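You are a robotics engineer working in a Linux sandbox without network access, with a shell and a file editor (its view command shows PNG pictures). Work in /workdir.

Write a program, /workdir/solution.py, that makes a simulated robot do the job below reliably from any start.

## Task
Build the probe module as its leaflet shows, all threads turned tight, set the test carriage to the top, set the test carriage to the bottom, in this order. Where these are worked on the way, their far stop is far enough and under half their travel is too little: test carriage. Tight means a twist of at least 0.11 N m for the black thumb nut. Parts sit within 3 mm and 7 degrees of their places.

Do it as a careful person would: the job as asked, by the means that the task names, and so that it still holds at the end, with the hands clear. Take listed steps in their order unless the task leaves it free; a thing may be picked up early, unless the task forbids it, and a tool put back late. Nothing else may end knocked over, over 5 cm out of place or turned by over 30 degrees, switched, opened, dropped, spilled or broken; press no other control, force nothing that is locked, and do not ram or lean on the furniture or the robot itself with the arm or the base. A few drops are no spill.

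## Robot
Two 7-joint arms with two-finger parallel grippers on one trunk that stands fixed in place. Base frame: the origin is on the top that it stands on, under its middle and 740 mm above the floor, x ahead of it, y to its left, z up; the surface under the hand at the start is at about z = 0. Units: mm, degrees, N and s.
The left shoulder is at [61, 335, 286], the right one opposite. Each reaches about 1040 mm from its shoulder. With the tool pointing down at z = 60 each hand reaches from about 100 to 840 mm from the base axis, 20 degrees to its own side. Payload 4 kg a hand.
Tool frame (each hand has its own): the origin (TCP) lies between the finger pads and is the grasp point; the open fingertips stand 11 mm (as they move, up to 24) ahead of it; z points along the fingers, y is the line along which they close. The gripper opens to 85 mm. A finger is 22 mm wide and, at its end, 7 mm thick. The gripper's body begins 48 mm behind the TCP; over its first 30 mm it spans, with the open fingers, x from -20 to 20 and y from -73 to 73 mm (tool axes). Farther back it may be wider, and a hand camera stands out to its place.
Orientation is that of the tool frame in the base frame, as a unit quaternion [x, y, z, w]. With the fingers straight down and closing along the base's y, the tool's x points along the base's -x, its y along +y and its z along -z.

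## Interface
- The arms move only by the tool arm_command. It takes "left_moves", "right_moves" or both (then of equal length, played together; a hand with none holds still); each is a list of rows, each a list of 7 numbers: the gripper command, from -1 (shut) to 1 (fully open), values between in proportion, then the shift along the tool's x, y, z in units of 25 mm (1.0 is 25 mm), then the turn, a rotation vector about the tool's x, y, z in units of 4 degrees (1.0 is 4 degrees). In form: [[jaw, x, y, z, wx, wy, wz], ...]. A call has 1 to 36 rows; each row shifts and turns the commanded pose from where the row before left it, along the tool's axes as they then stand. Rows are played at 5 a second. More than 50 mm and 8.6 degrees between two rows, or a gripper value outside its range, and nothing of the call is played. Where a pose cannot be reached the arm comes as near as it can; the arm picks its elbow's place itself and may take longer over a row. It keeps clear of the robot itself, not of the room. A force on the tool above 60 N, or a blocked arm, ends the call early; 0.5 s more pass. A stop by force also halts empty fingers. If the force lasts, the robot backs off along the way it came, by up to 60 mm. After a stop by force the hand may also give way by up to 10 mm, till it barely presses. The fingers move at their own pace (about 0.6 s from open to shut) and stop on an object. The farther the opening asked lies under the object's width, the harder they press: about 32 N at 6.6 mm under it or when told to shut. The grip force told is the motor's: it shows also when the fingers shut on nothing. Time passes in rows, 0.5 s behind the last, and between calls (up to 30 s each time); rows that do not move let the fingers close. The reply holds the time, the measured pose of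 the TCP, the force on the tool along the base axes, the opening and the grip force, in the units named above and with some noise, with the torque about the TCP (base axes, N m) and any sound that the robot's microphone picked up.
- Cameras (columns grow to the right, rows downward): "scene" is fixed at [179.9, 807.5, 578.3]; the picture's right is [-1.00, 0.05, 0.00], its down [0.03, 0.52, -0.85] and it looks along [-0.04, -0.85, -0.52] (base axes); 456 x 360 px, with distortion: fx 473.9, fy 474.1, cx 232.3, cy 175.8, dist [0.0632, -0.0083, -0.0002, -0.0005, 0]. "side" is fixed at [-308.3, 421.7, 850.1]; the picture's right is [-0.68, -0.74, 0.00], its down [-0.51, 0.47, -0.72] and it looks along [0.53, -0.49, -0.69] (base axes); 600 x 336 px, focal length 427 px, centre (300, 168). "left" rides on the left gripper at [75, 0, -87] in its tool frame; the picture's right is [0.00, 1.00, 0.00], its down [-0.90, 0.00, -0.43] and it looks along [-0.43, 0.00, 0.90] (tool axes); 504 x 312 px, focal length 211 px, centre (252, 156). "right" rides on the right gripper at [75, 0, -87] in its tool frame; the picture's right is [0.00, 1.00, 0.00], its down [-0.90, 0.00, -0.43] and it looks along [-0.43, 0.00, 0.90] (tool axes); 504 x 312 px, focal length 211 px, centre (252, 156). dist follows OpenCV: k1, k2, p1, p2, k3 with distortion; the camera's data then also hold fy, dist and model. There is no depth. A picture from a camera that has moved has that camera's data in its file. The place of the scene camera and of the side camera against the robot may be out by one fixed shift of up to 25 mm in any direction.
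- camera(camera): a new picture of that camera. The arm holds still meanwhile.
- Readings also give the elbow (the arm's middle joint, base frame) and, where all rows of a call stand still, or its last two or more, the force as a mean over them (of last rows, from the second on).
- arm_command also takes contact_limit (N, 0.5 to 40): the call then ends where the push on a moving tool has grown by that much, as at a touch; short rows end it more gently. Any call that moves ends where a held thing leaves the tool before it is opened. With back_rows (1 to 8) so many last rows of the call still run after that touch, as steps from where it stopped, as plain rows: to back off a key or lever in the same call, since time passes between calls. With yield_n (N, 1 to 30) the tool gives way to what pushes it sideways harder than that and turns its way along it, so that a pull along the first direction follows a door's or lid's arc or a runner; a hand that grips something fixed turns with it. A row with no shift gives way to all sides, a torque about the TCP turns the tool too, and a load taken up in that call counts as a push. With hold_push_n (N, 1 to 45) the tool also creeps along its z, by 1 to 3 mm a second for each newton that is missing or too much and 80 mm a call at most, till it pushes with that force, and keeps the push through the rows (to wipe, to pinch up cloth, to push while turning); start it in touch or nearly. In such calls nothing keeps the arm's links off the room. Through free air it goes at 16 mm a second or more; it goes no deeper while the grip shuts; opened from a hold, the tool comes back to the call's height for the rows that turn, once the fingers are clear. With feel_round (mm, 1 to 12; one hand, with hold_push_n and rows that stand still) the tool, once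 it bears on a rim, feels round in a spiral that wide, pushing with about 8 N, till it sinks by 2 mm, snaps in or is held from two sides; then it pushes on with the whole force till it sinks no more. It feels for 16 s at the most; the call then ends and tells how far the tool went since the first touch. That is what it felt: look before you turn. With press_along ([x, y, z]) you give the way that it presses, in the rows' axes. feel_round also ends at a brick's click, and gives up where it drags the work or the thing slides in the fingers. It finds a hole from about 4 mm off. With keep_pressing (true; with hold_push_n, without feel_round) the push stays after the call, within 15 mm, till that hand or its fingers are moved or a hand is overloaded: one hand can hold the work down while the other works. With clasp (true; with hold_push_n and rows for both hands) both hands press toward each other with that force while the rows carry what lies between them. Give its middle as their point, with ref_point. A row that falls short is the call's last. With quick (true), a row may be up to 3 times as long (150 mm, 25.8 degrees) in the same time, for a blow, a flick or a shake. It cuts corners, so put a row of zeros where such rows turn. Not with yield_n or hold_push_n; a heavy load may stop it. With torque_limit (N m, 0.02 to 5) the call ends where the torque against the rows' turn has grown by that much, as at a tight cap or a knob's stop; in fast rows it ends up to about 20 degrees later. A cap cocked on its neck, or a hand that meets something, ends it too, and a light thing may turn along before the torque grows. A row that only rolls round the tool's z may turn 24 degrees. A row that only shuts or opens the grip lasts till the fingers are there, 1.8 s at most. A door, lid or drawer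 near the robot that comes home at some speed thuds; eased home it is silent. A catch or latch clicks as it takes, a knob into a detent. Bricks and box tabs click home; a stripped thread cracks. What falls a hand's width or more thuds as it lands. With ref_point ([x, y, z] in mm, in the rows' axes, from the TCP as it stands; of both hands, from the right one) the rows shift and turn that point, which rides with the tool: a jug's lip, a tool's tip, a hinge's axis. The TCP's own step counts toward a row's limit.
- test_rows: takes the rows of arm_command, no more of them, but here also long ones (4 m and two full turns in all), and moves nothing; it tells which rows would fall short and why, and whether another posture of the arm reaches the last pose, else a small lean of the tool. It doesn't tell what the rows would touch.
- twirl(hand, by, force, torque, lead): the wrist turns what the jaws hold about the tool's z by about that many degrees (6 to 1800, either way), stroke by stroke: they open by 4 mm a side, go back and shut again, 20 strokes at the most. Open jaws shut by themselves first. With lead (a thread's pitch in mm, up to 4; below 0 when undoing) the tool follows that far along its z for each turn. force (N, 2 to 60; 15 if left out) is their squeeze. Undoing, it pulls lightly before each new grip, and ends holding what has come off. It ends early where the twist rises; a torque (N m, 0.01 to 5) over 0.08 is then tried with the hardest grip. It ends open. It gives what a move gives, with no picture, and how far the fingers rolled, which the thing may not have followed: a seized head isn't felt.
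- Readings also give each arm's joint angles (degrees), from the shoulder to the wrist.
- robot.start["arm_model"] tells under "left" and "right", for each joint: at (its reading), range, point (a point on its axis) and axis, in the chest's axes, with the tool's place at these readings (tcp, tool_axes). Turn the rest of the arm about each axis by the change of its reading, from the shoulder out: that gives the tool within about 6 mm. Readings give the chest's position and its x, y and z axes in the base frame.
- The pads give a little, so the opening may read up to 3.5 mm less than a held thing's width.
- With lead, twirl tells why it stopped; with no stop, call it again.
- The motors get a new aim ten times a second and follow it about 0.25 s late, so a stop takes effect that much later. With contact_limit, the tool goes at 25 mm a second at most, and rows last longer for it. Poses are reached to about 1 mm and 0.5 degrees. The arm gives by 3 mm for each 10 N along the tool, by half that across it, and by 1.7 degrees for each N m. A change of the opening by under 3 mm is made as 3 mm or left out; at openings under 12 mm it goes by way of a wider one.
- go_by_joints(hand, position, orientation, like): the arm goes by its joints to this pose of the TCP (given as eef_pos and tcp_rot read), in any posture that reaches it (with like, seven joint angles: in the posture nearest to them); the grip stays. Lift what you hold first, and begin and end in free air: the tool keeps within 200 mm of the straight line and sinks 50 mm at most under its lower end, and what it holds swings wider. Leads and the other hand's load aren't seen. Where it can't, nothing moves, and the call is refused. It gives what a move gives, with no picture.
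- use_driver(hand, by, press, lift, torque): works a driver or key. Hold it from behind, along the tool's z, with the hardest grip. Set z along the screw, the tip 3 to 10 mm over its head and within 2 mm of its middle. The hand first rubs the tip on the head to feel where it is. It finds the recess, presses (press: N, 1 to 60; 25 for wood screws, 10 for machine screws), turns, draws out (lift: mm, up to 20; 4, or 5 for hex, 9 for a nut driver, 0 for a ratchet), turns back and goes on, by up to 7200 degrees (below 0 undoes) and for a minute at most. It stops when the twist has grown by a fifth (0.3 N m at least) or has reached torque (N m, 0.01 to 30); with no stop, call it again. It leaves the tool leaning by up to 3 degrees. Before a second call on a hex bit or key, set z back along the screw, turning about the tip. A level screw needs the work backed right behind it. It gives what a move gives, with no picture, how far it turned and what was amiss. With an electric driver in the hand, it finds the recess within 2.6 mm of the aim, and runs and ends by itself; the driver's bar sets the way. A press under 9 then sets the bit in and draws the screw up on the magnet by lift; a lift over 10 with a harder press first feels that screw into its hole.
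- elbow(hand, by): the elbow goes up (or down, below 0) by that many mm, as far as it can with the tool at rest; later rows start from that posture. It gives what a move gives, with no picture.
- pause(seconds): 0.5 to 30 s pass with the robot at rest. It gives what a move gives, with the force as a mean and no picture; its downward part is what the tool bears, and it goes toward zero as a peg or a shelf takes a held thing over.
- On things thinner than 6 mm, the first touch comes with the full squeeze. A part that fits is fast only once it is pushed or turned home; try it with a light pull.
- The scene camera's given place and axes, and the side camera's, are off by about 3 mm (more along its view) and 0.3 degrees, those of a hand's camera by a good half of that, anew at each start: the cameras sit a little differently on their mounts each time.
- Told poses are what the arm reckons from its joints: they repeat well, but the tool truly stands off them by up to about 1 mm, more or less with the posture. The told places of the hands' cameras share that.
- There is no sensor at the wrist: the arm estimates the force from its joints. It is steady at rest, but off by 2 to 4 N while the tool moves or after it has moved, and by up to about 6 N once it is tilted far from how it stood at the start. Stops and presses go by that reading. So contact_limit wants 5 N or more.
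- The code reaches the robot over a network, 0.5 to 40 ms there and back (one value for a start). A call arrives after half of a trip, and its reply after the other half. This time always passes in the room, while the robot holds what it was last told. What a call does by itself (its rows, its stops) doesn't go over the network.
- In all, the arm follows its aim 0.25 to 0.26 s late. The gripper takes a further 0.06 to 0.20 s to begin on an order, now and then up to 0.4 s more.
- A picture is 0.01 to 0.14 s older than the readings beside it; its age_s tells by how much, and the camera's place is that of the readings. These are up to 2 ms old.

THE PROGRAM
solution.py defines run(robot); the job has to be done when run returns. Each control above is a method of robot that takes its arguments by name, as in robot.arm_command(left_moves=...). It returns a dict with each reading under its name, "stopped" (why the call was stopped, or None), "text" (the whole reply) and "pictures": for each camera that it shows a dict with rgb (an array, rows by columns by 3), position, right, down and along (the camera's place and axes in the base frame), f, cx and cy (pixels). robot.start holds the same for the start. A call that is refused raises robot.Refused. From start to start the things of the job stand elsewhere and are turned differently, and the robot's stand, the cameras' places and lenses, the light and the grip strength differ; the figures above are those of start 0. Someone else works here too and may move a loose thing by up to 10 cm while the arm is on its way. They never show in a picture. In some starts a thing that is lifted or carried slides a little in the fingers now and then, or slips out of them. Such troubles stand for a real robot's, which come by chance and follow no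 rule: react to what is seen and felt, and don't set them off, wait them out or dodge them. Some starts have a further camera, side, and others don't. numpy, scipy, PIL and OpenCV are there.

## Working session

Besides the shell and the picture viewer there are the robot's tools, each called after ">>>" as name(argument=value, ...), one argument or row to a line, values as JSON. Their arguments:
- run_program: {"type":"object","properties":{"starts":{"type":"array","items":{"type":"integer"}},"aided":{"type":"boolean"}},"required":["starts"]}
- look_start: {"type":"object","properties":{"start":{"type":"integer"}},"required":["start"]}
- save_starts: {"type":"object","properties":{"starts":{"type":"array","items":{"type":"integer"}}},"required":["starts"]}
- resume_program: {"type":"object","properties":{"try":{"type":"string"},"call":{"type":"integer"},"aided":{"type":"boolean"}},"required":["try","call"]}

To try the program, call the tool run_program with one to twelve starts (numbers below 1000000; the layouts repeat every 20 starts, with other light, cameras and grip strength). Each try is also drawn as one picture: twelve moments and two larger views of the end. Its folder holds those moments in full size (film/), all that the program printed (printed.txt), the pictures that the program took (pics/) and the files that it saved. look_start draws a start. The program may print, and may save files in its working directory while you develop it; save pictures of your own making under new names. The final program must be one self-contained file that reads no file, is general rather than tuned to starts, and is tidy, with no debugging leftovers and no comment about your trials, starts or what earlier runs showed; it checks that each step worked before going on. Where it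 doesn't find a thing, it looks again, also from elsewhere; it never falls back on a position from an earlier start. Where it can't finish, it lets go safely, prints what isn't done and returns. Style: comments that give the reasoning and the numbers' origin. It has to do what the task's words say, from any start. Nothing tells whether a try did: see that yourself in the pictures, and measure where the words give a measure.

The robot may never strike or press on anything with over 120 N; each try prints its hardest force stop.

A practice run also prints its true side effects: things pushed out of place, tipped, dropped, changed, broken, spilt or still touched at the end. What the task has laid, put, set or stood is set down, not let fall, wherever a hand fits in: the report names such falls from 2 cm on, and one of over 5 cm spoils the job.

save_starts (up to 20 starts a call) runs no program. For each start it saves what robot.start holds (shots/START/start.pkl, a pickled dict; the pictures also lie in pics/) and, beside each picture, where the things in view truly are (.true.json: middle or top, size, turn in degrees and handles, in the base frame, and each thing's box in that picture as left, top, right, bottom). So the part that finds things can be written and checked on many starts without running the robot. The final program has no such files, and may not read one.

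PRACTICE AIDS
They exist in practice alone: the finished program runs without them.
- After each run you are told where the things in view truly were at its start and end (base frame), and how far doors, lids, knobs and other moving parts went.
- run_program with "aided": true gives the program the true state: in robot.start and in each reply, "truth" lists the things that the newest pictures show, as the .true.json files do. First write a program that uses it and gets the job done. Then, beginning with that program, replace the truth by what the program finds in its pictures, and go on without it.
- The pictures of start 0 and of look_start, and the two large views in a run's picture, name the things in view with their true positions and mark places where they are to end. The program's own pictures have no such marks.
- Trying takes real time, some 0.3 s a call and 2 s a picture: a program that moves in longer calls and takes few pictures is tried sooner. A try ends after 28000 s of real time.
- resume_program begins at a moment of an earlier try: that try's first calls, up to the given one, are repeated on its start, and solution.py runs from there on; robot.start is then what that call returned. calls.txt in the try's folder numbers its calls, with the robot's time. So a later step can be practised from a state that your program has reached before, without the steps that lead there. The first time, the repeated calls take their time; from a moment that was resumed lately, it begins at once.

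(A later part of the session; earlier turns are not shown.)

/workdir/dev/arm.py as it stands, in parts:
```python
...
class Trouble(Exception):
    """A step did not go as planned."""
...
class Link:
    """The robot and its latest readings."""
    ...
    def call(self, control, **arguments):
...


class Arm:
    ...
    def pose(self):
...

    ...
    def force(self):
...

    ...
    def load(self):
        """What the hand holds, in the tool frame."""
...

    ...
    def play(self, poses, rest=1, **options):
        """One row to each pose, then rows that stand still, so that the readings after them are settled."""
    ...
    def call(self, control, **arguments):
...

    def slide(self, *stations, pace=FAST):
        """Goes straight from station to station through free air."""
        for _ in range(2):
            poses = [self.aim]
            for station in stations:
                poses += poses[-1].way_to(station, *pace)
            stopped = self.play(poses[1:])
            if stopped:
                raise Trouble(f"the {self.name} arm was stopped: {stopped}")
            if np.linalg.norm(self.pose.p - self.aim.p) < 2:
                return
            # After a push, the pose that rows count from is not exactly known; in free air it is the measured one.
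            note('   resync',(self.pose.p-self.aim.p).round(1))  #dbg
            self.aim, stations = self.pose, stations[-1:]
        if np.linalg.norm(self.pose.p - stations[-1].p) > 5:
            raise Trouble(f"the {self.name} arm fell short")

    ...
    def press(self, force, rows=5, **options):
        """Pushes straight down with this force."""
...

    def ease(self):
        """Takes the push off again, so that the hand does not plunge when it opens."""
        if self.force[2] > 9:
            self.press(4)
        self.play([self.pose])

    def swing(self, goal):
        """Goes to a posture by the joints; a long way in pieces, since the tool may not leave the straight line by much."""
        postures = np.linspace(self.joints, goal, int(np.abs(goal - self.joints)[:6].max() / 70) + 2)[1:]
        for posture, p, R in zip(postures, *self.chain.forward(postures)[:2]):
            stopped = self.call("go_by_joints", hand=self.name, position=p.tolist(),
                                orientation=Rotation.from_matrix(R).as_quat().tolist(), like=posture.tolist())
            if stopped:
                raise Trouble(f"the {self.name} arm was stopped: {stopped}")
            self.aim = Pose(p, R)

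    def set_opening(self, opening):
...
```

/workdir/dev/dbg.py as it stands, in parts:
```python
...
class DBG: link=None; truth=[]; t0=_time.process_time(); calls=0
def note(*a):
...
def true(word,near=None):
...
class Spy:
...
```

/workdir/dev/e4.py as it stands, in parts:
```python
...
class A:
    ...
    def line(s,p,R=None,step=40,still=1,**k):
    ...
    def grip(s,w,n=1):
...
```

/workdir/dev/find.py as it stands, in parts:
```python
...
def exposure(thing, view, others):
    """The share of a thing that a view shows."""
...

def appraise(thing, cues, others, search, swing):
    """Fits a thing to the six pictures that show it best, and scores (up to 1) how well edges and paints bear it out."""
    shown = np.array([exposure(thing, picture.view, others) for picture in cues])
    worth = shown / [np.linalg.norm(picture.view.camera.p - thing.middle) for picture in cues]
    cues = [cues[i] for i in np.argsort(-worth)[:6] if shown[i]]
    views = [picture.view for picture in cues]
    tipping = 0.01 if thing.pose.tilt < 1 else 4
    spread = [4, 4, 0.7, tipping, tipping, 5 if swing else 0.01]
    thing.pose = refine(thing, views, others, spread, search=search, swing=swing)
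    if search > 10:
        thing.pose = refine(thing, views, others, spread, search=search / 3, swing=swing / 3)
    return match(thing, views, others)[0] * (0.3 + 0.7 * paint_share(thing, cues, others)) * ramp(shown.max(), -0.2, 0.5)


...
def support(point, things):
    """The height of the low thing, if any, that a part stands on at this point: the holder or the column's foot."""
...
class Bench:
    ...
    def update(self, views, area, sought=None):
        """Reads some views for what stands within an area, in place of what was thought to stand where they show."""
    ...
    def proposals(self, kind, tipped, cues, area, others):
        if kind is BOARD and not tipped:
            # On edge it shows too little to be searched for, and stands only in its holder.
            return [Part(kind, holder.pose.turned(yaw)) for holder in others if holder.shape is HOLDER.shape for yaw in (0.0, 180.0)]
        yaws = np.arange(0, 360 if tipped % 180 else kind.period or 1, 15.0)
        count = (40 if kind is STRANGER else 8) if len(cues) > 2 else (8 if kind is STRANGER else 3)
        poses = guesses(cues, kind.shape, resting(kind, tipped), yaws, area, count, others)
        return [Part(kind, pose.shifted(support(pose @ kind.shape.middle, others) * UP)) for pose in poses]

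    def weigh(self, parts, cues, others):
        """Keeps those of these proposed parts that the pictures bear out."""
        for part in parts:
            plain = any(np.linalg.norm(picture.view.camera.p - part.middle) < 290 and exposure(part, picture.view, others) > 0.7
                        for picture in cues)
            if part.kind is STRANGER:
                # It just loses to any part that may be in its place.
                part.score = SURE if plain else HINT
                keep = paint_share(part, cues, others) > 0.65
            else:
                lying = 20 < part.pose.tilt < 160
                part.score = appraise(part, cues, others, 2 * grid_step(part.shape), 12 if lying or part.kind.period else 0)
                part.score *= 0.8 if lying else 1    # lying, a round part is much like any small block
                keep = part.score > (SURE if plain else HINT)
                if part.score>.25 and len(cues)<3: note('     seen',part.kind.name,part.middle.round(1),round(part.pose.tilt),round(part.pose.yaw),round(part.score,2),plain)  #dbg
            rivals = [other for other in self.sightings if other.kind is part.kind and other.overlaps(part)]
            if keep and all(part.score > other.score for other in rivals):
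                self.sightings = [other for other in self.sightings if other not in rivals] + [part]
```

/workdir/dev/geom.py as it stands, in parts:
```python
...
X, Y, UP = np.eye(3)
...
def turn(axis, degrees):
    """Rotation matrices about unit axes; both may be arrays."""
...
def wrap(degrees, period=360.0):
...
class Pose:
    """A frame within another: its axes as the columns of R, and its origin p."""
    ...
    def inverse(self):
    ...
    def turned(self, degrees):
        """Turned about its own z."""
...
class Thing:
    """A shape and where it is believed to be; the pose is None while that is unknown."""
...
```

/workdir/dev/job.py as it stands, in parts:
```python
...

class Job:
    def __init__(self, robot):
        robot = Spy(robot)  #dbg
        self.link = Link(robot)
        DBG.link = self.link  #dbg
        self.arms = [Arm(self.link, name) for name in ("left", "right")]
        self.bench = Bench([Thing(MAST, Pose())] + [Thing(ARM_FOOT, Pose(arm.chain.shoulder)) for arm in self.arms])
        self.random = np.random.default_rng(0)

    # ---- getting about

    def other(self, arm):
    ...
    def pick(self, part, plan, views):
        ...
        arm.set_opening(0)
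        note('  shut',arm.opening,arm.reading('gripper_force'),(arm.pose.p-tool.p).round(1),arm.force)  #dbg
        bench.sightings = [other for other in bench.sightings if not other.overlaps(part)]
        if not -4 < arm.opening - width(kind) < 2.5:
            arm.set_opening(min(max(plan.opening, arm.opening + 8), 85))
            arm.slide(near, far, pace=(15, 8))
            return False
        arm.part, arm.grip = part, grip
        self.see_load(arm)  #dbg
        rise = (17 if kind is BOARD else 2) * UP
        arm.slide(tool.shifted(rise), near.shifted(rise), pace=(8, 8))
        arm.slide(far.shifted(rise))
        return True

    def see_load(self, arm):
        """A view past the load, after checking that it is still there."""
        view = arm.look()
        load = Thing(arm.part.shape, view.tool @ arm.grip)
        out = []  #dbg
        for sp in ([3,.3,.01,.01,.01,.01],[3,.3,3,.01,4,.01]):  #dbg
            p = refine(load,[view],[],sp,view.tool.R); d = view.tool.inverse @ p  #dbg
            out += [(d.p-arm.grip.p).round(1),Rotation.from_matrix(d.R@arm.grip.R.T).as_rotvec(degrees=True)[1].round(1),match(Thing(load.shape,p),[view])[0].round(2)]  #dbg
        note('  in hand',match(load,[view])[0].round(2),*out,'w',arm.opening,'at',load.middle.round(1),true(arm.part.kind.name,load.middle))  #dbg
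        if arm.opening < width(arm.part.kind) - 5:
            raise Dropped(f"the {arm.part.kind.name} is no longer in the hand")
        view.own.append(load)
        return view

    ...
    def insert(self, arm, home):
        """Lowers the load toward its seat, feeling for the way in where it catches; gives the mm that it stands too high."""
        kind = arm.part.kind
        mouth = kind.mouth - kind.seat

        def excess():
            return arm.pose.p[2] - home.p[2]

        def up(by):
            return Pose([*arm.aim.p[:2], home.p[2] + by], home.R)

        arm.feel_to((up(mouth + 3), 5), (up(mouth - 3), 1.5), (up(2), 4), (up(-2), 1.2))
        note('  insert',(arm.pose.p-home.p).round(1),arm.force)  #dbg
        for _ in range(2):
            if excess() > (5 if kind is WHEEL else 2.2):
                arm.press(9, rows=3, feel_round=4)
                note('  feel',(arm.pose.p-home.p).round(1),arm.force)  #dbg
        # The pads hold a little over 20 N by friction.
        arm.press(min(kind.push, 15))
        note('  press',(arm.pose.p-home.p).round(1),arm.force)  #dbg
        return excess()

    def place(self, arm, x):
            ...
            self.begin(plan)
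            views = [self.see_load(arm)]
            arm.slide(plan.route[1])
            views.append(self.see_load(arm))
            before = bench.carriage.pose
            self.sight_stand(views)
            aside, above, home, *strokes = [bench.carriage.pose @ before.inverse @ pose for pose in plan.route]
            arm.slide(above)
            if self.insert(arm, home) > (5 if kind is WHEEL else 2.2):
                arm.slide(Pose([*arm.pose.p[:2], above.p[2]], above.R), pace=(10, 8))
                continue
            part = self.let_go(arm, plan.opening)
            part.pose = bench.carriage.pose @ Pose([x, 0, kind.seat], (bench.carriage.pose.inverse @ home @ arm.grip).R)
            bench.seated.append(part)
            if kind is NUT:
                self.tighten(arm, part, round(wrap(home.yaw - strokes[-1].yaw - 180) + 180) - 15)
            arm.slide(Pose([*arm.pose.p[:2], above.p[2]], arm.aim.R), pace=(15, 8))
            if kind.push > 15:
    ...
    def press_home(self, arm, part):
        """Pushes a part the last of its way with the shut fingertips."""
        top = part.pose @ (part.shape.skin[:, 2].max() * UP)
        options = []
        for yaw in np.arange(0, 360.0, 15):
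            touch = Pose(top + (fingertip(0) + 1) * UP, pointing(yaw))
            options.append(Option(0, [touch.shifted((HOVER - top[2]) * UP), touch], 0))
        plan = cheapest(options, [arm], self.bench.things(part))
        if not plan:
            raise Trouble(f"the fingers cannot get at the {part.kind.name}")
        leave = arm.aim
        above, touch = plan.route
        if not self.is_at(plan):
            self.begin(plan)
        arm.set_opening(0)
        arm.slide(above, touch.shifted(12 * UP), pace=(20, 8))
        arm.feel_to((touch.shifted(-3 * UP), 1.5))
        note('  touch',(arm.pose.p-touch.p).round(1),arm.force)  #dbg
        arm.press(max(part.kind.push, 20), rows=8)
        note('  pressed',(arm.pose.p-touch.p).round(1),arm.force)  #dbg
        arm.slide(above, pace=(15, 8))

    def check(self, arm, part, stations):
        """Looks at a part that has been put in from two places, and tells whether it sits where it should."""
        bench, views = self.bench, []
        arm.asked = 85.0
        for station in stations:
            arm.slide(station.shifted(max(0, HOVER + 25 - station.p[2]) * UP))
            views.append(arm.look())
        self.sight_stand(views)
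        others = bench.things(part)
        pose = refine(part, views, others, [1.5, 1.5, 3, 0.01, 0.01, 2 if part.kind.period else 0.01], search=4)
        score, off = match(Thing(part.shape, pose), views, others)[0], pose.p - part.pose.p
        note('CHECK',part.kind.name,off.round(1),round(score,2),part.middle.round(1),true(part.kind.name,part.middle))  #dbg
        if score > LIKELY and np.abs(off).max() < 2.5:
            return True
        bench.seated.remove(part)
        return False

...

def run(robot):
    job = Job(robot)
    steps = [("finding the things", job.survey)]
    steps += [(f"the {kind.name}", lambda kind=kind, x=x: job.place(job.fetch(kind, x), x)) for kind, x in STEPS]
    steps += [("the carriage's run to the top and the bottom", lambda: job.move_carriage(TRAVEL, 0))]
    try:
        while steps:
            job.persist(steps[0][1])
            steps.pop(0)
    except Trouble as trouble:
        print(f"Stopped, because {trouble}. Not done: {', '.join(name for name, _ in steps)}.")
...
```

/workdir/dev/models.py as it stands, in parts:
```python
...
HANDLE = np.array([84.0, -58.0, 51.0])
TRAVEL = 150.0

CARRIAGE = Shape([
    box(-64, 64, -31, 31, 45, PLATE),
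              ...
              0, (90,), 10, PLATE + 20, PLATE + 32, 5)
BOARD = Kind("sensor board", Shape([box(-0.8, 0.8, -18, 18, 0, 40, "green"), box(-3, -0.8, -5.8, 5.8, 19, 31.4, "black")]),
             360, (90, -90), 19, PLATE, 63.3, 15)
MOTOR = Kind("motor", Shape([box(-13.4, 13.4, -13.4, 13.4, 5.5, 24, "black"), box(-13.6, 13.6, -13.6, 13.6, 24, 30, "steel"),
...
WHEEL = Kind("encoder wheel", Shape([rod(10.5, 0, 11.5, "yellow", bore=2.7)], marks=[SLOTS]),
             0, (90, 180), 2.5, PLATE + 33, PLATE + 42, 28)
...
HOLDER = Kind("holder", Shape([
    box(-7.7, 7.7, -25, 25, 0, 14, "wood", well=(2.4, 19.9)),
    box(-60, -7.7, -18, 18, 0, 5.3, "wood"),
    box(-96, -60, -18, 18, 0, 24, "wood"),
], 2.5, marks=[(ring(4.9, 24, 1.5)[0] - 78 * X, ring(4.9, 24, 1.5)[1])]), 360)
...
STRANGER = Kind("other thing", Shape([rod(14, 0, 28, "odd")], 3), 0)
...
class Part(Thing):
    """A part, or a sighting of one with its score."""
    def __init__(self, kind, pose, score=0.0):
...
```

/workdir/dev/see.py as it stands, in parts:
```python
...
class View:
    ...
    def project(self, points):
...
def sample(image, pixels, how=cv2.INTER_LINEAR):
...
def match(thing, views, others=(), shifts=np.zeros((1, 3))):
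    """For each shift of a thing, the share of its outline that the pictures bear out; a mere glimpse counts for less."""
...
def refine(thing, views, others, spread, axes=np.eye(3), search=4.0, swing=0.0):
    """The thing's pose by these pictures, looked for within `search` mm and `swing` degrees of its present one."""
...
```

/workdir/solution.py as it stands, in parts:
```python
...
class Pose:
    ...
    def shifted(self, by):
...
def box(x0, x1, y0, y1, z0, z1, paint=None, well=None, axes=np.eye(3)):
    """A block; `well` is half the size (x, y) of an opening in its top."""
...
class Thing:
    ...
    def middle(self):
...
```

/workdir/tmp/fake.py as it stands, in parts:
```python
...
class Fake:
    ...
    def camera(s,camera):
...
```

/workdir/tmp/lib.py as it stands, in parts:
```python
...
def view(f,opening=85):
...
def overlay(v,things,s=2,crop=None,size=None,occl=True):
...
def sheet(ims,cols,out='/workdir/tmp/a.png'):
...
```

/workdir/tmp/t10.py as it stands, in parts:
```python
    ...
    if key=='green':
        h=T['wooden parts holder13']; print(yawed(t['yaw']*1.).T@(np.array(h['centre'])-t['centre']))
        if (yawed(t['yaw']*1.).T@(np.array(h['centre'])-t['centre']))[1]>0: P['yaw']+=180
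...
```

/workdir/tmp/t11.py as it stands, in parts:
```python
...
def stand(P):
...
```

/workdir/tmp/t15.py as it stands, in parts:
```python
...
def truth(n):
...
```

View /workdir/runs/020_start0/film.png

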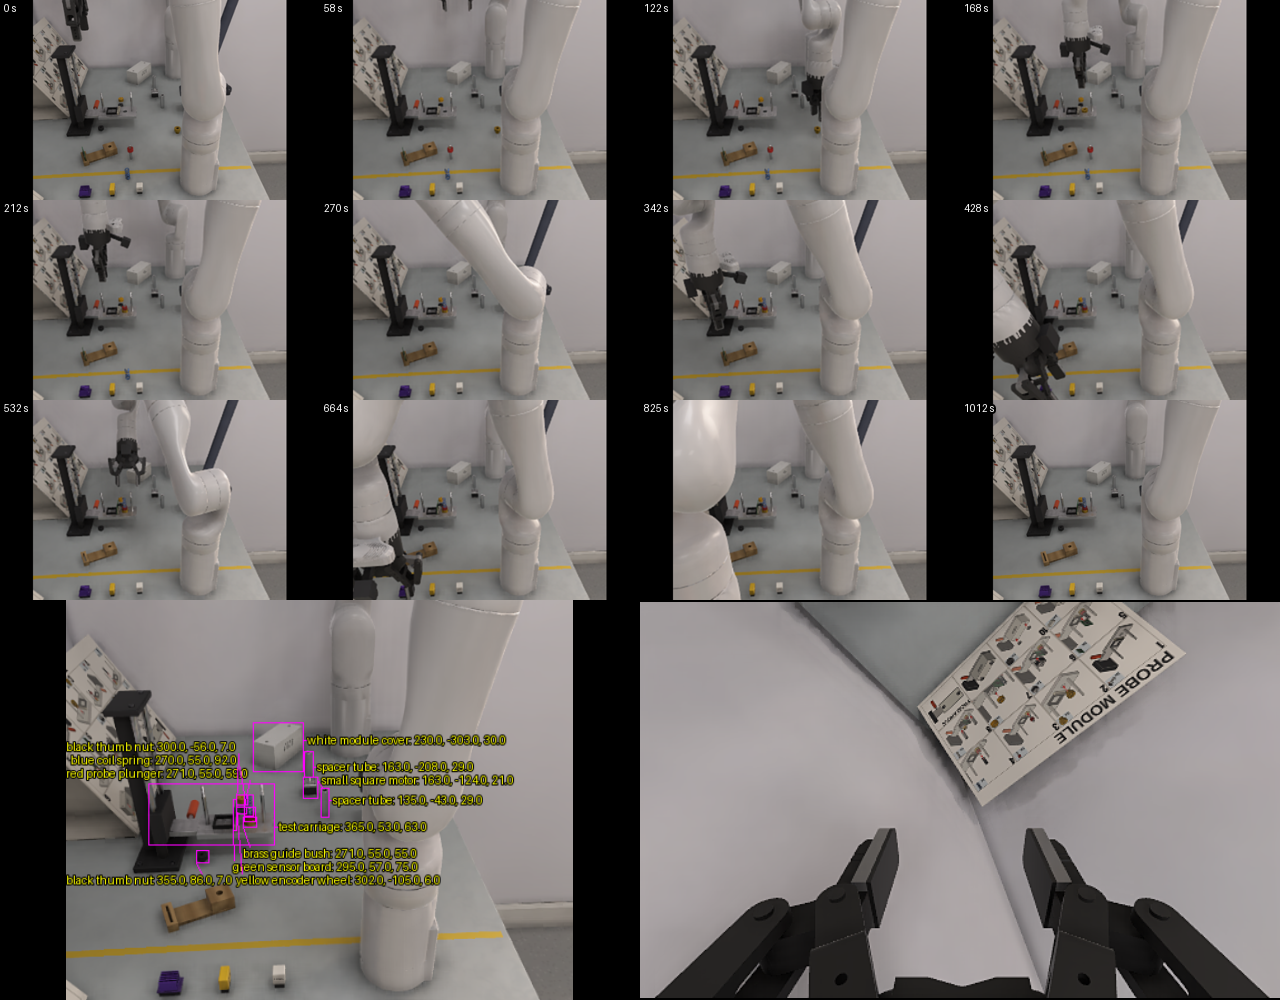

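```bash
cd /workdir && cat tmp/lib.py && ls runs/020_start0/pics | sed -n 1,200p | tr '\n' ' ' | cut -c1-1500; sed -n 130,178p runs/020_start0/calls.txt | cut -c1-110
```

```text
import sys,json,glob,pickle,time,os
for _m in ('head','geom','chain','models','see','find'):
    if os.path.exists(f'/workdir/dev/{_m}.py'): exec(compile(open(f'/workdir/dev/{_m}.py').read(),_m+'.py','exec'))
def note(*a): pass
np.set_printoptions(precision=2,suppress=True,linewidth=170)
_a=np.radians(25.5)
NOM=Pose([75,0,-87.3],np.array([[0,1,0],[-np.cos(_a),0,-np.sin(_a)],[-np.sin(_a),0,np.cos(_a)]]).T)
def pic(f):
    c=json.load(open(f[:-4]+'.json')); c['rgb']=cv2.imread(f)[...,::-1]; return c
def told(c): return Pose(c['position'],Rotation.from_matrix(np.array([c['right'],c['down'],c['along']]).T).as_matrix())
_mounts={}
def view(f,opening=85):
    d=os.path.dirname(f); arm='left' if 'left' in f else 'right'
    if (d,arm) not in _mounts: _mounts[d,arm]=camera_mount([pic(f'{d}/000_{arm}.png' if os.path.exists(f'{d}/000_{arm}.png') else '/workdir/shots/%s/pics/000_%s.png'%(d.split('start')[-1].split('/')[0],arm))],NOM)
    c=pic(f); tool=told(c)@NOM.inverse; v=View(c,tool@_mounts[d,arm],[Thing(gripper(opening),tool)]); v.name=f; return v
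def overlay(v,things,s=2,crop=None,size=None,occl=True):
    E=[v.outline(t,[o for o in things if o is not t] if occl else []) for t in things]
    if crop is None: M=np.array([[s,0,s/2-.5],[0,s,s/2-.5]],float); sz=(504*s,312*s)
    else:
        c=v.project(crop.middle); h=np.abs(v.project(crop.pose@crop.shape.skin)-c).max()+8; s=size/2/h; M=np.array([[s,0,size/2-s*c[0]],[0,s,size/2-s*c[1]]]); sz=(size,size)
    im=cv2.warpAffine((255*(v.rgb[...,::-1]/255.)**.75).astype(np.uint8),M,sz,flags=cv2.INTER_CUBIC)
    for e in E:
        if not len(e.points): continue
        a=v.agreement(e,np.zeros((1,3)))[0]
        for p,w in zip(e.pixels,a): cv2.circle(im,tuple((M[:,:2]@p+M[:,2]).round().astype(int).tolist()),1,(0,220,0) if w>.4 else (0,0,255),-1)
    return im
def sheet(ims,cols,out='/workdir/tmp/a.png'):
    ims=list(ims)
    while len(ims)%cols: ims.append(0*ims[0])
    cv2.imwrite(out,np.vstack([np.hstack(ims[i:i+cols]) for i in range(0,len(ims),cols)]))
from t15 import truth
NAMES={'brass guide bush':BUSH,'red probe plunger':PLUNGER,'blue coil spring':SPRING,'green sensor board':BOARD,'small square motor':MOTOR,'spacer tube':TUBE,'white module cover':COVER,'yellow encoder wheel':WHEEL,'black thumb nut':NUT}
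def world(n):
    T=truth(n); get=lambda k:[t for t in T if t['name']==k]
    c=get('test carriage')[0]['centre']; S=Pose([round((c[0]-69.7)/5)*5,c[1]+2,0]); l=get('probe module leaflet')[0]
    W=dict(S=S,leaflet=Pose([*l['centre'][:2],0],turn(UP,l['yaw']+90.))@Pose([-96.5,0,0]),parts=[])
    for k,K in NAMES.items():
        for t in get(k):
            p=Part(K,Pose([*t['centre'][:2],max(0,t['foot_top_z'][0]) if t.get('tilt',0)<5 and 'foot_top_z' in t else 0],turn(UP,t['yaw']+(90. if K in(COVER,BOARD) else 0.)))); p.t=t; W['parts'].append(p)
    W['holder']=[p for p in W['parts'] if p.kind is BOARD][0].pose
    W['fixed']=[Thing(CARRIAGE,S),Thing(COLUMN,S),Thing(MAST,Pose()),Thing(LEAFLET,W['leaflet']),Thing(HOLDER.shape,W['holder'])]+[Thing(ARM_FOOT,Pose([61,y,286])) for y in(335,-335)]
    return W
def survey(n):
    d=glob.glob(f'/workdir/runs/01[89]_start{n}/pics')[0]
    return [view(f) for f in sorted(glob.glob(d+'/*t.png'))]
000_left.json 000_left.png 000_right.json 000_right.png 000_scene.json 000_scene.png 000_side.json 000_side.png 001_left.json 001_left.png 002_right.json 002_right.png 007_left.json 007_left.png 010_left.json 010_left.png 014_left.json 014_left.png 017_left.json 017_left.png 021_left.json 021_left.png 026_right.json 026_right.png 029_right.json 029_right.png 033_right.json 033_right.png 036_right.json 036_right.png 040_right.json 040_right.png 045_right.json 045_right.png 048_right.json 048_right.png 052_right.json 052_right.png 058_right.json 058_right.png 060_right.json 060_right.png 074_right.json 074_right.png 076_right.json 076_right.png 080_right.json 080_right.png 083_right.json 083_right.png 087_right.json 087_right.png 093_right.json 093_right.png 095_right.json 095_right.png 104_right.json 104_right.png 106_right.json 106_right.png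 111_right.json 111_right.png 113_right.json 113_right.png 118_right.json 118_right.png 123_right.json 123_right.png 125_right.json 125_right.png 134_right.json 134_right.png 136_right.json 136_right.png 143_left.json 143_left.png 146_left.json 146_left.png 150_left.json 150_left.png 153_left.json 153_left.png 157_left.json 157_left.png 160_left.json 160_left.png 164_left.json 164_left.png 167_left.json 167_left.png 171_left.json 171_left.png 174_left.json 174_left.png 176_left.json 176_left.png 181_left.json 181_left.png 187_left.json 187_left.png 189_left.json 189_left.png 200_left.json 200_left.png 202_left.json 202_left.png 207_left.js
130 270.6 s camera
131 279.1 s go_by_joints
132 280.3 s arm_command
133 280.3 s camera
134 292.1 s go_by_joints
135 293.0 s arm_command
136 293.0 s camera
137 304.4 s go_by_joints
138 305.3 s arm_command
139 305.3 s camera
140 317.1 s go_by_joints
141 318.1 s arm_command
142 318.1 s camera
143 329.4 s go_by_joints
144 330.3 s arm_command
145 330.3 s camera
146 342.1 s go_by_joints
147 343.1 s arm_command
148 343.1 s camera
149 354.3 s go_by_joints
150 355.2 s arm_command
151 355.2 s camera
152 358.8 s arm_command
153 358.8 s camera
154 359.8 s arm_command
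155 362.5 s arm_command
156 364.3 s arm_command
157 364.3 s camera
158 367.1 s arm_command
159 368.2 s arm_command
160 375.7 s go_by_joints
161 378.8 s go_by_joints
162 379.7 s arm_command
163 379.7 s camera
164 380.7 s arm_command
165 380.7 s camera
166 381.8 s arm_command
167 386.9 s arm_command
168 392.2 s arm_command
169 393.7 s arm_command
170 395.2 s arm_command
171 396.2 s arm_command
172 397.3 s arm_command
173 399.4 s arm_command
174 400.8 s arm_command
175 400.8 s camera
176 401.8 s arm_command
177 401.8 s camera
178 403.6 s arm_command
```

```bash
cd /workdir/tmp && export OMP_NUM_THREADS=1 OPENBLAS_NUM_THREADS=1 && cat >> lib.py <<'E'
def shots(run):
    """call number -> picture file"""
    d=glob.glob(f'/workdir/runs/{run:03d}_*')[0] if isinstance(run,int) else f'/workdir/runs/{run}'
    calls=[int(l.split()[0]) for l in open(d+'/calls.txt') if l.split()[-1]=='camera']
    P=[f for f in sorted(glob.glob(d+'/pics/*t.png'),key=lambda f:int(os.path.basename(f).split('_')[0])) if not os.path.basename(f).startswith('000')]
    return dict(zip(calls[-len(P):],P))
E
cat > t30.py <<'E'
from lib import *
S=shots(20); print(len(S))
B=Part(BOARD,Pose([382,229,0],turn(UP,-157.)))
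ims=[]
for c in (124,130,133,136,139,153):
    v=view(S[c],50); ims.append(overlay(v,[B],crop=B,size=330))
    print(c,[match(Part(BOARD,refine(Part(BOARD,B.pose.turned(a)),[v],[],[2,2,.01,.01,.01,2])),[v],[Thing(HOLDER.shape,B.pose)]).round(2) for a in (0.,180.)])
B2=Part(BOARD,Pose([294.5,55,55]))
for c in (175,177):
    v=view(S[c],85); ims.append(overlay(v,[],crop=B2,size=330))
sheet(ims,4)
E
python t30.py
```

```text
143
124 [array([0.53]), array([0.56])]
130 [array([0.58]), array([0.37])]
133 [array([0.68]), array([0.73])]
136 [array([0.61]), array([0.53])]
139 [array([0.55]), array([0.71])]
153 [array([0.64]), array([0.78])]
```

View /workdir/tmp/a.png

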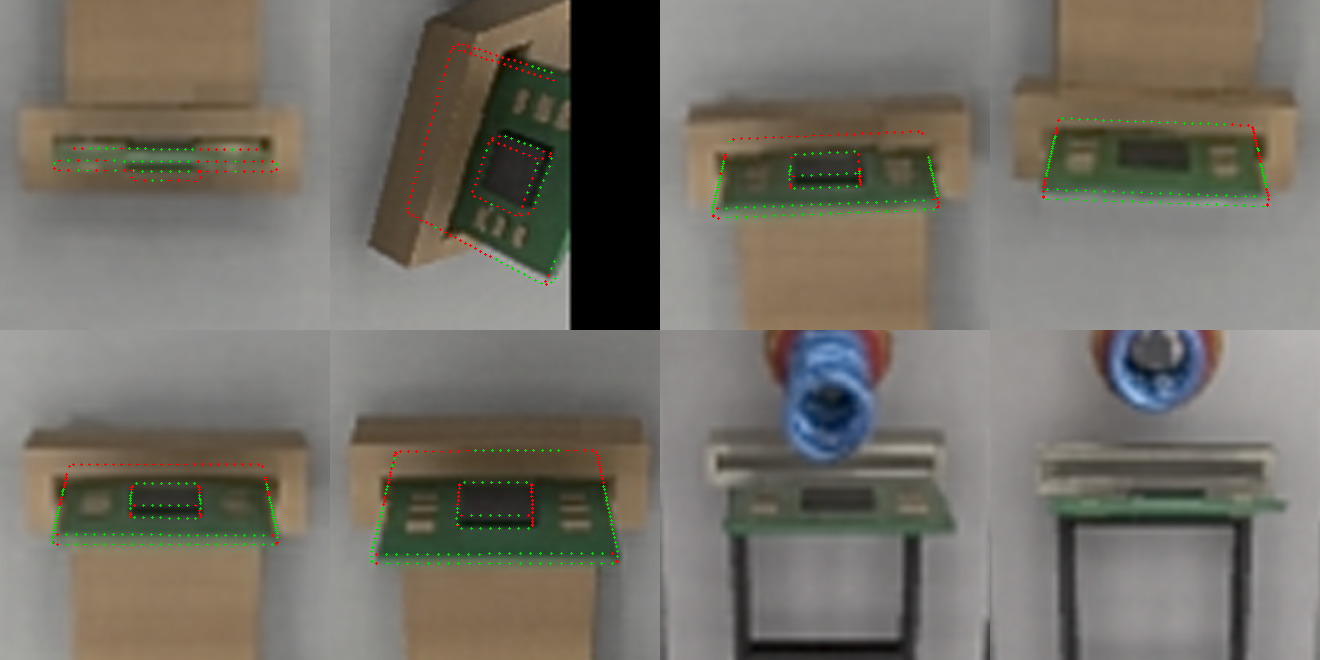

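```bash
cd /workdir/tmp && export OMP_NUM_THREADS=1 OPENBLAS_NUM_THREADS=1 && cat > t31.py <<'E'
from lib import *
for n in range(20):
    T=truth(n); g=lambda k:[t for t in T if k in t['name']][0]
    b,h=g('sensor board'),g('wooden parts'); d=np.subtract(h['centre'],b['centre'])
    print(n,b['yaw'],h['yaw'],round(wrap(np.degrees(np.arctan2(d[1],d[0]))-b['yaw'])),b['centre'],b.get('tilt'),end=' | ')
S=shots(20)
def face(v,pose,x,s=8):
    yy,zz=np.meshgrid(np.arange(-22,22,1/s),np.arange(44,-4,-1/s))
    P=pose@np.stack([0*yy+x,yy,zz],-1).reshape(-1,3)
    im=sample(v.rgb,v.project(P).reshape(*yy.shape,2),cv2.INTER_CUBIC).clip(0,255)
    im=(255*(im[...,::-1]/255)**.6).astype(np.uint8).copy()
    for z in range(0,41,5): cv2.line(im,(0,int((44-z)*s)),(10 if z%10 else 25,int((44-z)*s)),(0,0,255))
    for y in range(-20,21,5): cv2.line(im,(int((y+22)*s),0),(int((y+22)*s),10),(0,0,255))
    return im
B=Pose([382,229,0],turn(UP,-157.)); ims=[]
for c,x in ((130,-.8),(153,-.8),(136,.8),(142,.8)):
    v=view(S[c],50); ims.append(face(v,B,x))
for c in (157,163,165):
    v=view(S[c],36); t=v.own[0].pose
    if c==157: G=t.inverse@B
    ims.append(face(v,t@G,-.8))
ims.append(cv2.resize(cv2.imread(S[165])[0:312,109:395],ims[0].shape[1::-1]))
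sheet(ims,4)
E
python t31.py
```

```text
0 -67.0 -67.0 -90 [382.0, 229.0, 20.0] 0 | 1 -60.0 -60.0 -90 [440.0, 289.0, 20.0] 0 | 2 -108.0 -108.0 -90 [226.0, 201.0, 20.0] 0 | 3 -120.0 -120.0 -90 [358.0, 55.0, 20.0] 0 | Traceback (most recent call last):
  File "/workdir/tmp/t31.py", line 4, in <module>
    b,h=g('sensor board'),g('wooden parts'); d=np.subtract(h['centre'],b['centre'])
                          ~^^^^^^^^^^^^^^^^
  File "/workdir/tmp/t31.py", line 3, in <lambda>
    T=truth(n); g=lambda k:[t for t in T if k in t['name']][0]
                           ~~~~~~~~~~~~~~~~~~~~~~~~~~~~~~~~^^^
IndexError: list index out of range
```

View /workdir/tmp/a.png

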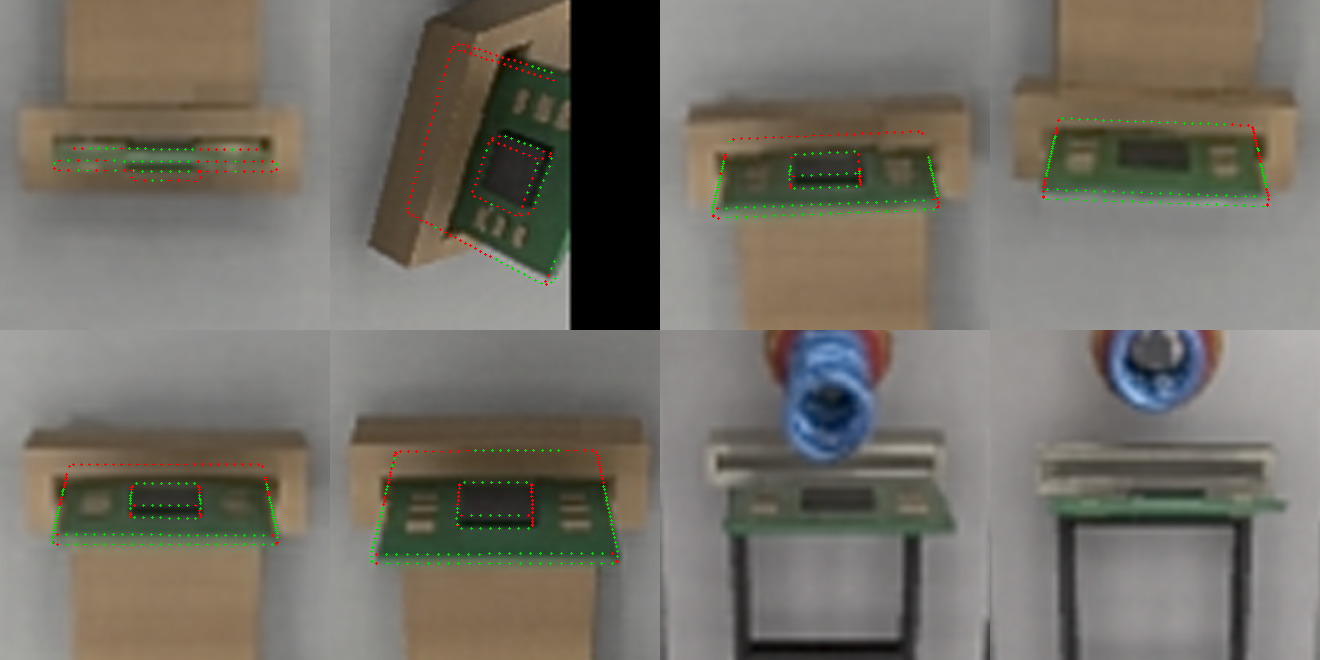

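```bash
cd /workdir/tmp && export OMP_NUM_THREADS=1 OPENBLAS_NUM_THREADS=1 && sed -i "s/^    b,h=g/    if not any('wooden' in t['name'] for t in T) or not any('sensor b' in t['name'] for t in T): continue\n    b,h=g/" t31.py && python t31.py
```

```text
0 -67.0 -67.0 -90 [382.0, 229.0, 20.0] 0 | 1 -60.0 -60.0 -90 [440.0, 289.0, 20.0] 0 | 2 -108.0 -108.0 -90 [226.0, 201.0, 20.0] 0 | 3 -120.0 -120.0 -90 [358.0, 55.0, 20.0] 0 | 6 -88.0 -88.0 -89 [304.0, 86.0, 20.0] 0 | 7 -89.0 -89.0 -90 [389.0, 157.0, 20.0] 0 | 8 -83.0 -83.0 -90 [382.0, 120.0, 20.0] 0 | 9 -88.0 -88.0 -89 [346.0, 176.0, 20.0] 0 | 10 -98.0 -98.0 -90 [396.0, 179.0, 20.0] 0 | 11 -94.0 -94.0 -91 [327.0, 262.0, 20.0] 0 | 12 -114.0 -114.0 -90 [332.0, 229.0, 20.0] 0 | 13 -71.0 -71.0 -91 [241.0, 72.0, 20.0] 0 | 14 -101.0 -101.0 -91 [313.0, 165.0, 20.0] 0 | 15 -122.0 -122.0 -90 [317.0, 176.0, 20.0] 0 | 16 -75.0 -75.0 -89 [443.0, 235.0, 20.0] 0 | 17 -115.0 -115.0 -90 [281.0, 207.0, 20.0] 0 | 18 -92.0 -92.0 -91 [459.0, 194.0, 20.0] 0 | 19 -126.0 -126.0 -90 [392.0, 251.0, 20.0] 0 | 
```

View /workdir/tmp/a.png

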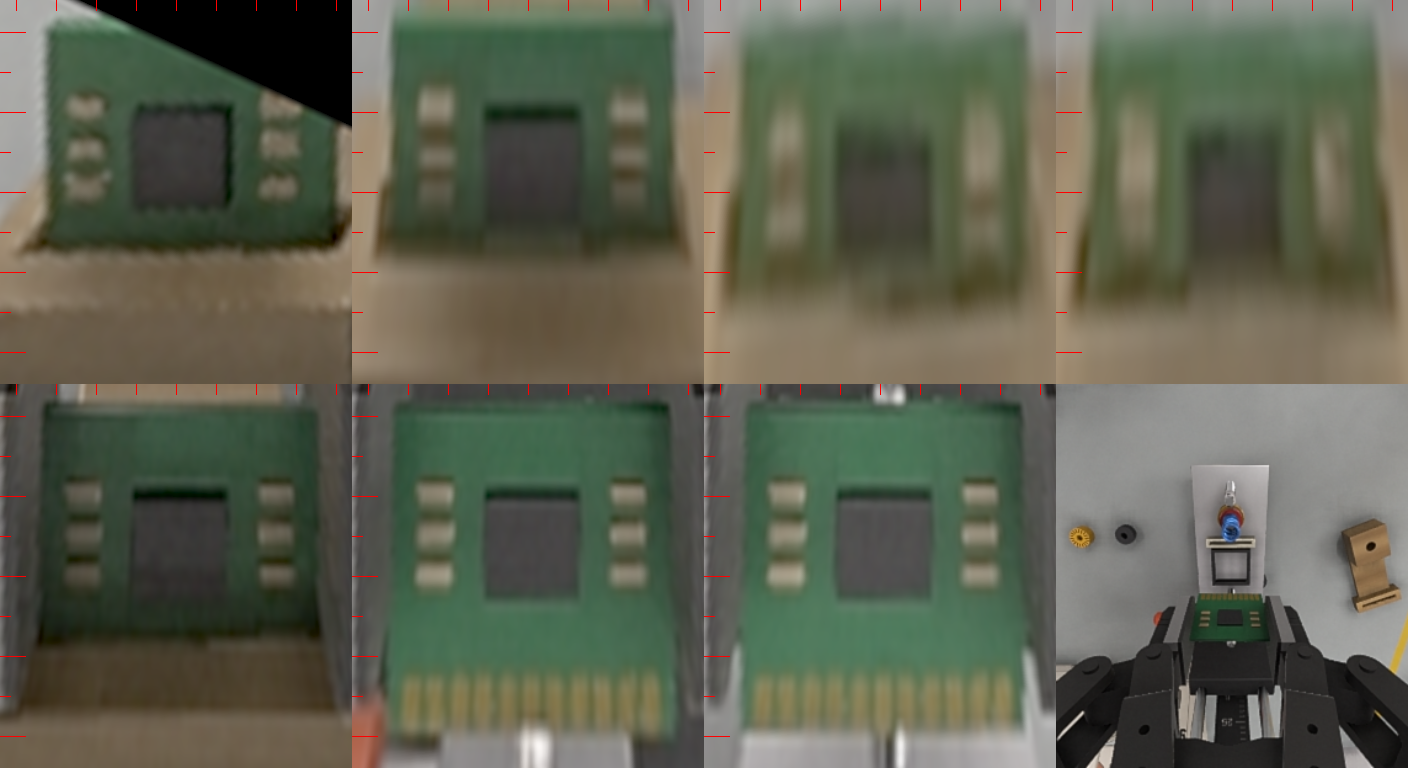

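```bash
cd /workdir && python - <<'E'
import re
def sub(f,a,b,n=1):
    s=open(f).read(); assert s.count(a)>=1,(f,a); open(f,'w').write(s.replace(a,b) if n==0 else s.replace(a,b,n))
sub('dev/models.py','box(-3, -0.8, -5.8, 5.8, 19, 31.4, "black")','box(-2, 2, -6, 6, 19, 31, "black")')
sub('dev/models.py','360, (90, -90), 19','360, (90,), 19')
sub('dev/models.py','TRAVEL = 150.0\n','TRAVEL = 150.0\nNEXT_DOOR = 280.0    # from this y on, beyond a line of tape, lies somebody else\'s kit\n')
sub('dev/find.py','''return [Part(kind, holder.pose.turned(yaw)) for holder in others if holder.shape is HOLDER.shape for yaw in (0.0, 180.0)]''',
 '''return [Part(kind, holder.pose) for holder in others if holder.shape is HOLDER.shape]''')
sub('dev/find.py','''        return [Part(kind, pose.shifted(support(pose @ kind.shape.middle, others) * UP)) for pose in poses]
''','''        # Next door has look-alikes. One of our parts can only have been stood there, and at most 100 mm in.
        border = np.inf if kind is STRANGER else NEXT_DOOR + 100 * (not tipped)
        return [Part(kind, pose.shifted(support(pose @ kind.shape.middle, others) * UP))
                for pose in poses if (self.stand.inverse @ pose.p)[1] < border]
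''')
sub('dev/find.py','''def appraise(''','''def shows_plainly(view, thing, others):
    """Whether a view would leave no doubt about a thing: it is near, hardly hidden, and not seen edge-on."""
    pixels = cv2.contourArea(cv2.convexHull(view.project(thing.pose @ thing.shape.skin).astype(np.float32)))
    return np.linalg.norm(view.camera.p - thing.middle) < 290 and pixels > 150 and exposure(thing, view, others) > 0.7


def appraise(''')
sub('dev/find.py','''            plain = any(np.linalg.norm(picture.view.camera.p - part.middle) < 290 and exposure(part, picture.view, others) > 0.7
                        for picture in cues)
''','''            plain = any(shows_plainly(picture.view, part, others) for picture in cues)
''')
sub('dev/arm.py','''    def ease(self):
        """Takes the push off again, so that the hand does not plunge when it opens."""
        if self.force[2] > 9:
            self.press(4)
        self.play([self.pose])

    def swing(self, goal):''','''    def ease(self):
        """Takes all strain off, so that the hand does not spring when it opens: it is told to be where it is."""
        before = self.pose, self.force  #dbg
        self.go(self.pose, self.joints)
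        self.play([])
        note('  ease',(self.pose.p-before[0].p).round(1),before[1],self.force)  #dbg

    def go(self, pose, posture):
        stopped = self.call("go_by_joints", hand=self.name, position=pose.p.tolist(),
                            orientation=Rotation.from_matrix(pose.R).as_quat().tolist(), like=posture.tolist())
        if stopped:
            raise Trouble(f"the {self.name} arm was stopped: {stopped}")
        self.aim = pose

    def swing(self, goal):''')
sub('dev/arm.py','''            stopped = self.call("go_by_joints", hand=self.name, position=p.tolist(),
                                orientation=Rotation.from_matrix(R).as_quat().tolist(), like=posture.tolist())
            if stopped:
                raise Trouble(f"the {self.name} arm was stopped: {stopped}")
            self.aim = Pose(p, R)
''','''            self.go(Pose(p, R), posture)
''')
J='dev/job.py'
sub(J,'''        self.see_load(arm)  #dbg
''','''        # The part still stands on the bench, so its height is known, and one view tells where it is across the pads.
        view = self.see_load(arm)
        seen = refine(Thing(part.shape, view.tool @ grip), [view], others, [2, 0.2, 0.01, 0.01, 0.01, 0.01], view.tool.R, 2.4)
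        arm.grip = view.tool.inverse @ seen
        note('  grip',(arm.grip.p-grip.p).round(1))  #dbg
''')
sub(J,'''        arm.slide(far.shifted(rise))
        return True''','''        arm.slide(far.shifted(rise))
        self.see_load(arm)  #dbg
        return True''')
sub(J,"""'w',arm.opening,'at',load.middle.round(1),true(arm.part.kind.name,load.middle))  #dbg""","""'w',arm.opening,'true',[((np.array(t[0])-load.middle)@view.tool.R,t[1]) for t in true(arm.part.kind.name,load.middle)])  #dbg
        keep('hand',dict(call=DBG.calls,kind=arm.part.kind.name,grip=(arm.grip.p,arm.grip.R),tool=(view.tool.p,view.tool.R),camera=(view.camera.p,view.camera.R),opening=arm.opening,true=true(arm.part.kind.name,load.middle)))  #dbg""")
sub(J,'''        for _ in range(2):
            if excess() > (5 if kind is WHEEL else 2.2):
                arm.press(9, rows=3, feel_round=4)
                note('  feel',(arm.pose.p-home.p).round(1),arm.force)  #dbg
        # The pads hold a little over 20 N by friction.
        arm.press(min(kind.push, 15))
        note('  press',(arm.pose.p-home.p).round(1),arm.force)  #dbg
        return excess()
''','''        slack = 5 if kind is WHEEL else 2.2
        if excess() > slack:
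            # A chamfer often takes it in by itself.
            arm.press(7, rows=10)
            note('  nudge',(arm.pose.p-home.p).round(1),arm.force)  #dbg
        for _ in range(2):
            if excess() > slack:
                arm.press(9, rows=3, feel_round=2 if kind is BOARD else 4)
                note('  feel',(arm.pose.p-home.p).round(1),arm.force)  #dbg
                arm.ease()
        # The pads hold a little over 20 N by friction.
        arm.press(min(kind.push, 15))
        note('  press',(arm.pose.p-home.p).round(1),arm.force)  #dbg
        # The board also goes all the way down beside its slot, 4.9 mm off.
        return excess() < slack and np.linalg.norm((arm.pose.p - home.p)[:2]) < (2.5 if kind is BOARD else 6)
''')
sub(J,'''feeling for the way in where it catches; gives the mm that it stands too high."""''','''feeling for the way in where it catches; tells whether it got there."""''')
sub(J,'''            if self.insert(arm, home) > (5 if kind is WHEEL else 2.2):
''','''            if not self.insert(arm, home):
                arm.ease()
''')
sub(J,'''[1.5, 1.5, 3, 0.01, 0.01, 2 if part.kind.period else 0.01], search=4)''','''[0.5, 0.5, 3, 0.01, 0.01, 2 if part.kind.period else 0.01], search=4)''')
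sub(J,'''        leave = arm.aim
''','')
sub(J,'''    job = Job(robot)
''','''    job = Job(robot)
''')
sub(J,'''def run(robot):
    job = Job(robot)
''','''def run(robot):
    resumed = restore(robot)  #dbg
    if resumed: job = resumed[0]  #dbg
    job = Job(robot)
''')
s=open(J).read()
s=s.replace("    if resumed: job = resumed[0]  #dbg\n    job = Job(robot)\n","    job = Job(robot)\n")
s=s.replace("    try:\n        while steps:\n","    if resumed: steps = steps[-resumed[1]:]  #dbg\n    try:\n        while steps:\n            save(job,len(steps))  #dbg\n")
s=s.replace("class Job:\n    def __init__(self, robot):\n","class Job:\n    def __init__(self, robot):\n        if DBG.job: self.__dict__ = DBG.job; return  #dbg\n")
open(J,'w').write(s)
E
cat >> dev/dbg.py <<'E'
import pickle as _pickle
RESUME=None
DBG.job=None
def keep(name,d):
    with open(name+'.pkl','ab') as f: _pickle.dump(d,f)
def _named():
    G=globals(); N={k:v for k,v in G.items() if isinstance(v,(Shape,Kind,type)) and k not in('Rotation','cached_property')}
    N.update({k+'.shape':v.shape for k,v in G.items() if isinstance(v,Kind)}); N['link']=DBG.link; return N
def save(job,left):
    ids={id(v):k for k,v in _named().items()}
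    class P(_pickle.Pickler):
        def persistent_id(s,o): return ids.get(id(o))
    try:
        with open(f'state_{DBG.calls}.pkl','wb') as f: P(f,0).dump((job.__dict__,left,DBG.calls))
    except Exception as e: note('nosave',e)
    note('STEP',left)
def restore(robot):
    if not RESUME: return None
    DBG.link=Link(Spy(robot)); N=_named()
    class U(_pickle.Unpickler):
        def persistent_load(s,k): return N[k]
    DBG.job,left,DBG.calls=U(open(RESUME,'rb')).load()
    return DBG.job,left
E
cat > dev/build.py <<'E'
import sys,re
args=sys.argv[1:]; final='final' in args; res=[a for a in args if a.endswith('.pkl')]; mods=[a for a in args if a!='final' and a not in res] or ['job']
src=''.join(open(f'/workdir/dev/{m}.py').read() for m in ['head']+([] if final else ['dbg'])+['geom','chain','models','see','find','arm']+mods)
if final: src=''.join(l for l in src.splitlines(True) if not l.rstrip().endswith('#dbg'))
if res: src=src.replace('RESUME=None',f'RESUME="/workdir/{res[0]}"')
open('/workdir/solution.py','w').write(src); compile(src,'s','exec'); print(len(src.splitlines()),'lines')
E
python dev/build.py; cd tmp; export OMP_NUM_THREADS=1; cat > t32.py <<'E'
import pickle,os
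G={'__name__':'xx'}; exec(open('/workdir/solution.py').read(),G)
class R: 
    start=pickle.load(open('/workdir/shots/0/start.pkl','rb')); Refused=Exception
j=G['Job'](R); j.bench.sightings=[G['Part'](G['BUSH'],G['Pose']())]; G['save'](j,3); G['RESUME']='state_0.pkl'; r=G['restore'](R); print(r[0]['bench'].sightings[0].kind is G['BUSH'], r[0]['arms'][0].link is G['DBG'].link); print(open('log.txt').read()[-200:])
E
python t32.py
```

```text
1820 lines
True True
[   0.0    0 #0] STEP 3
```

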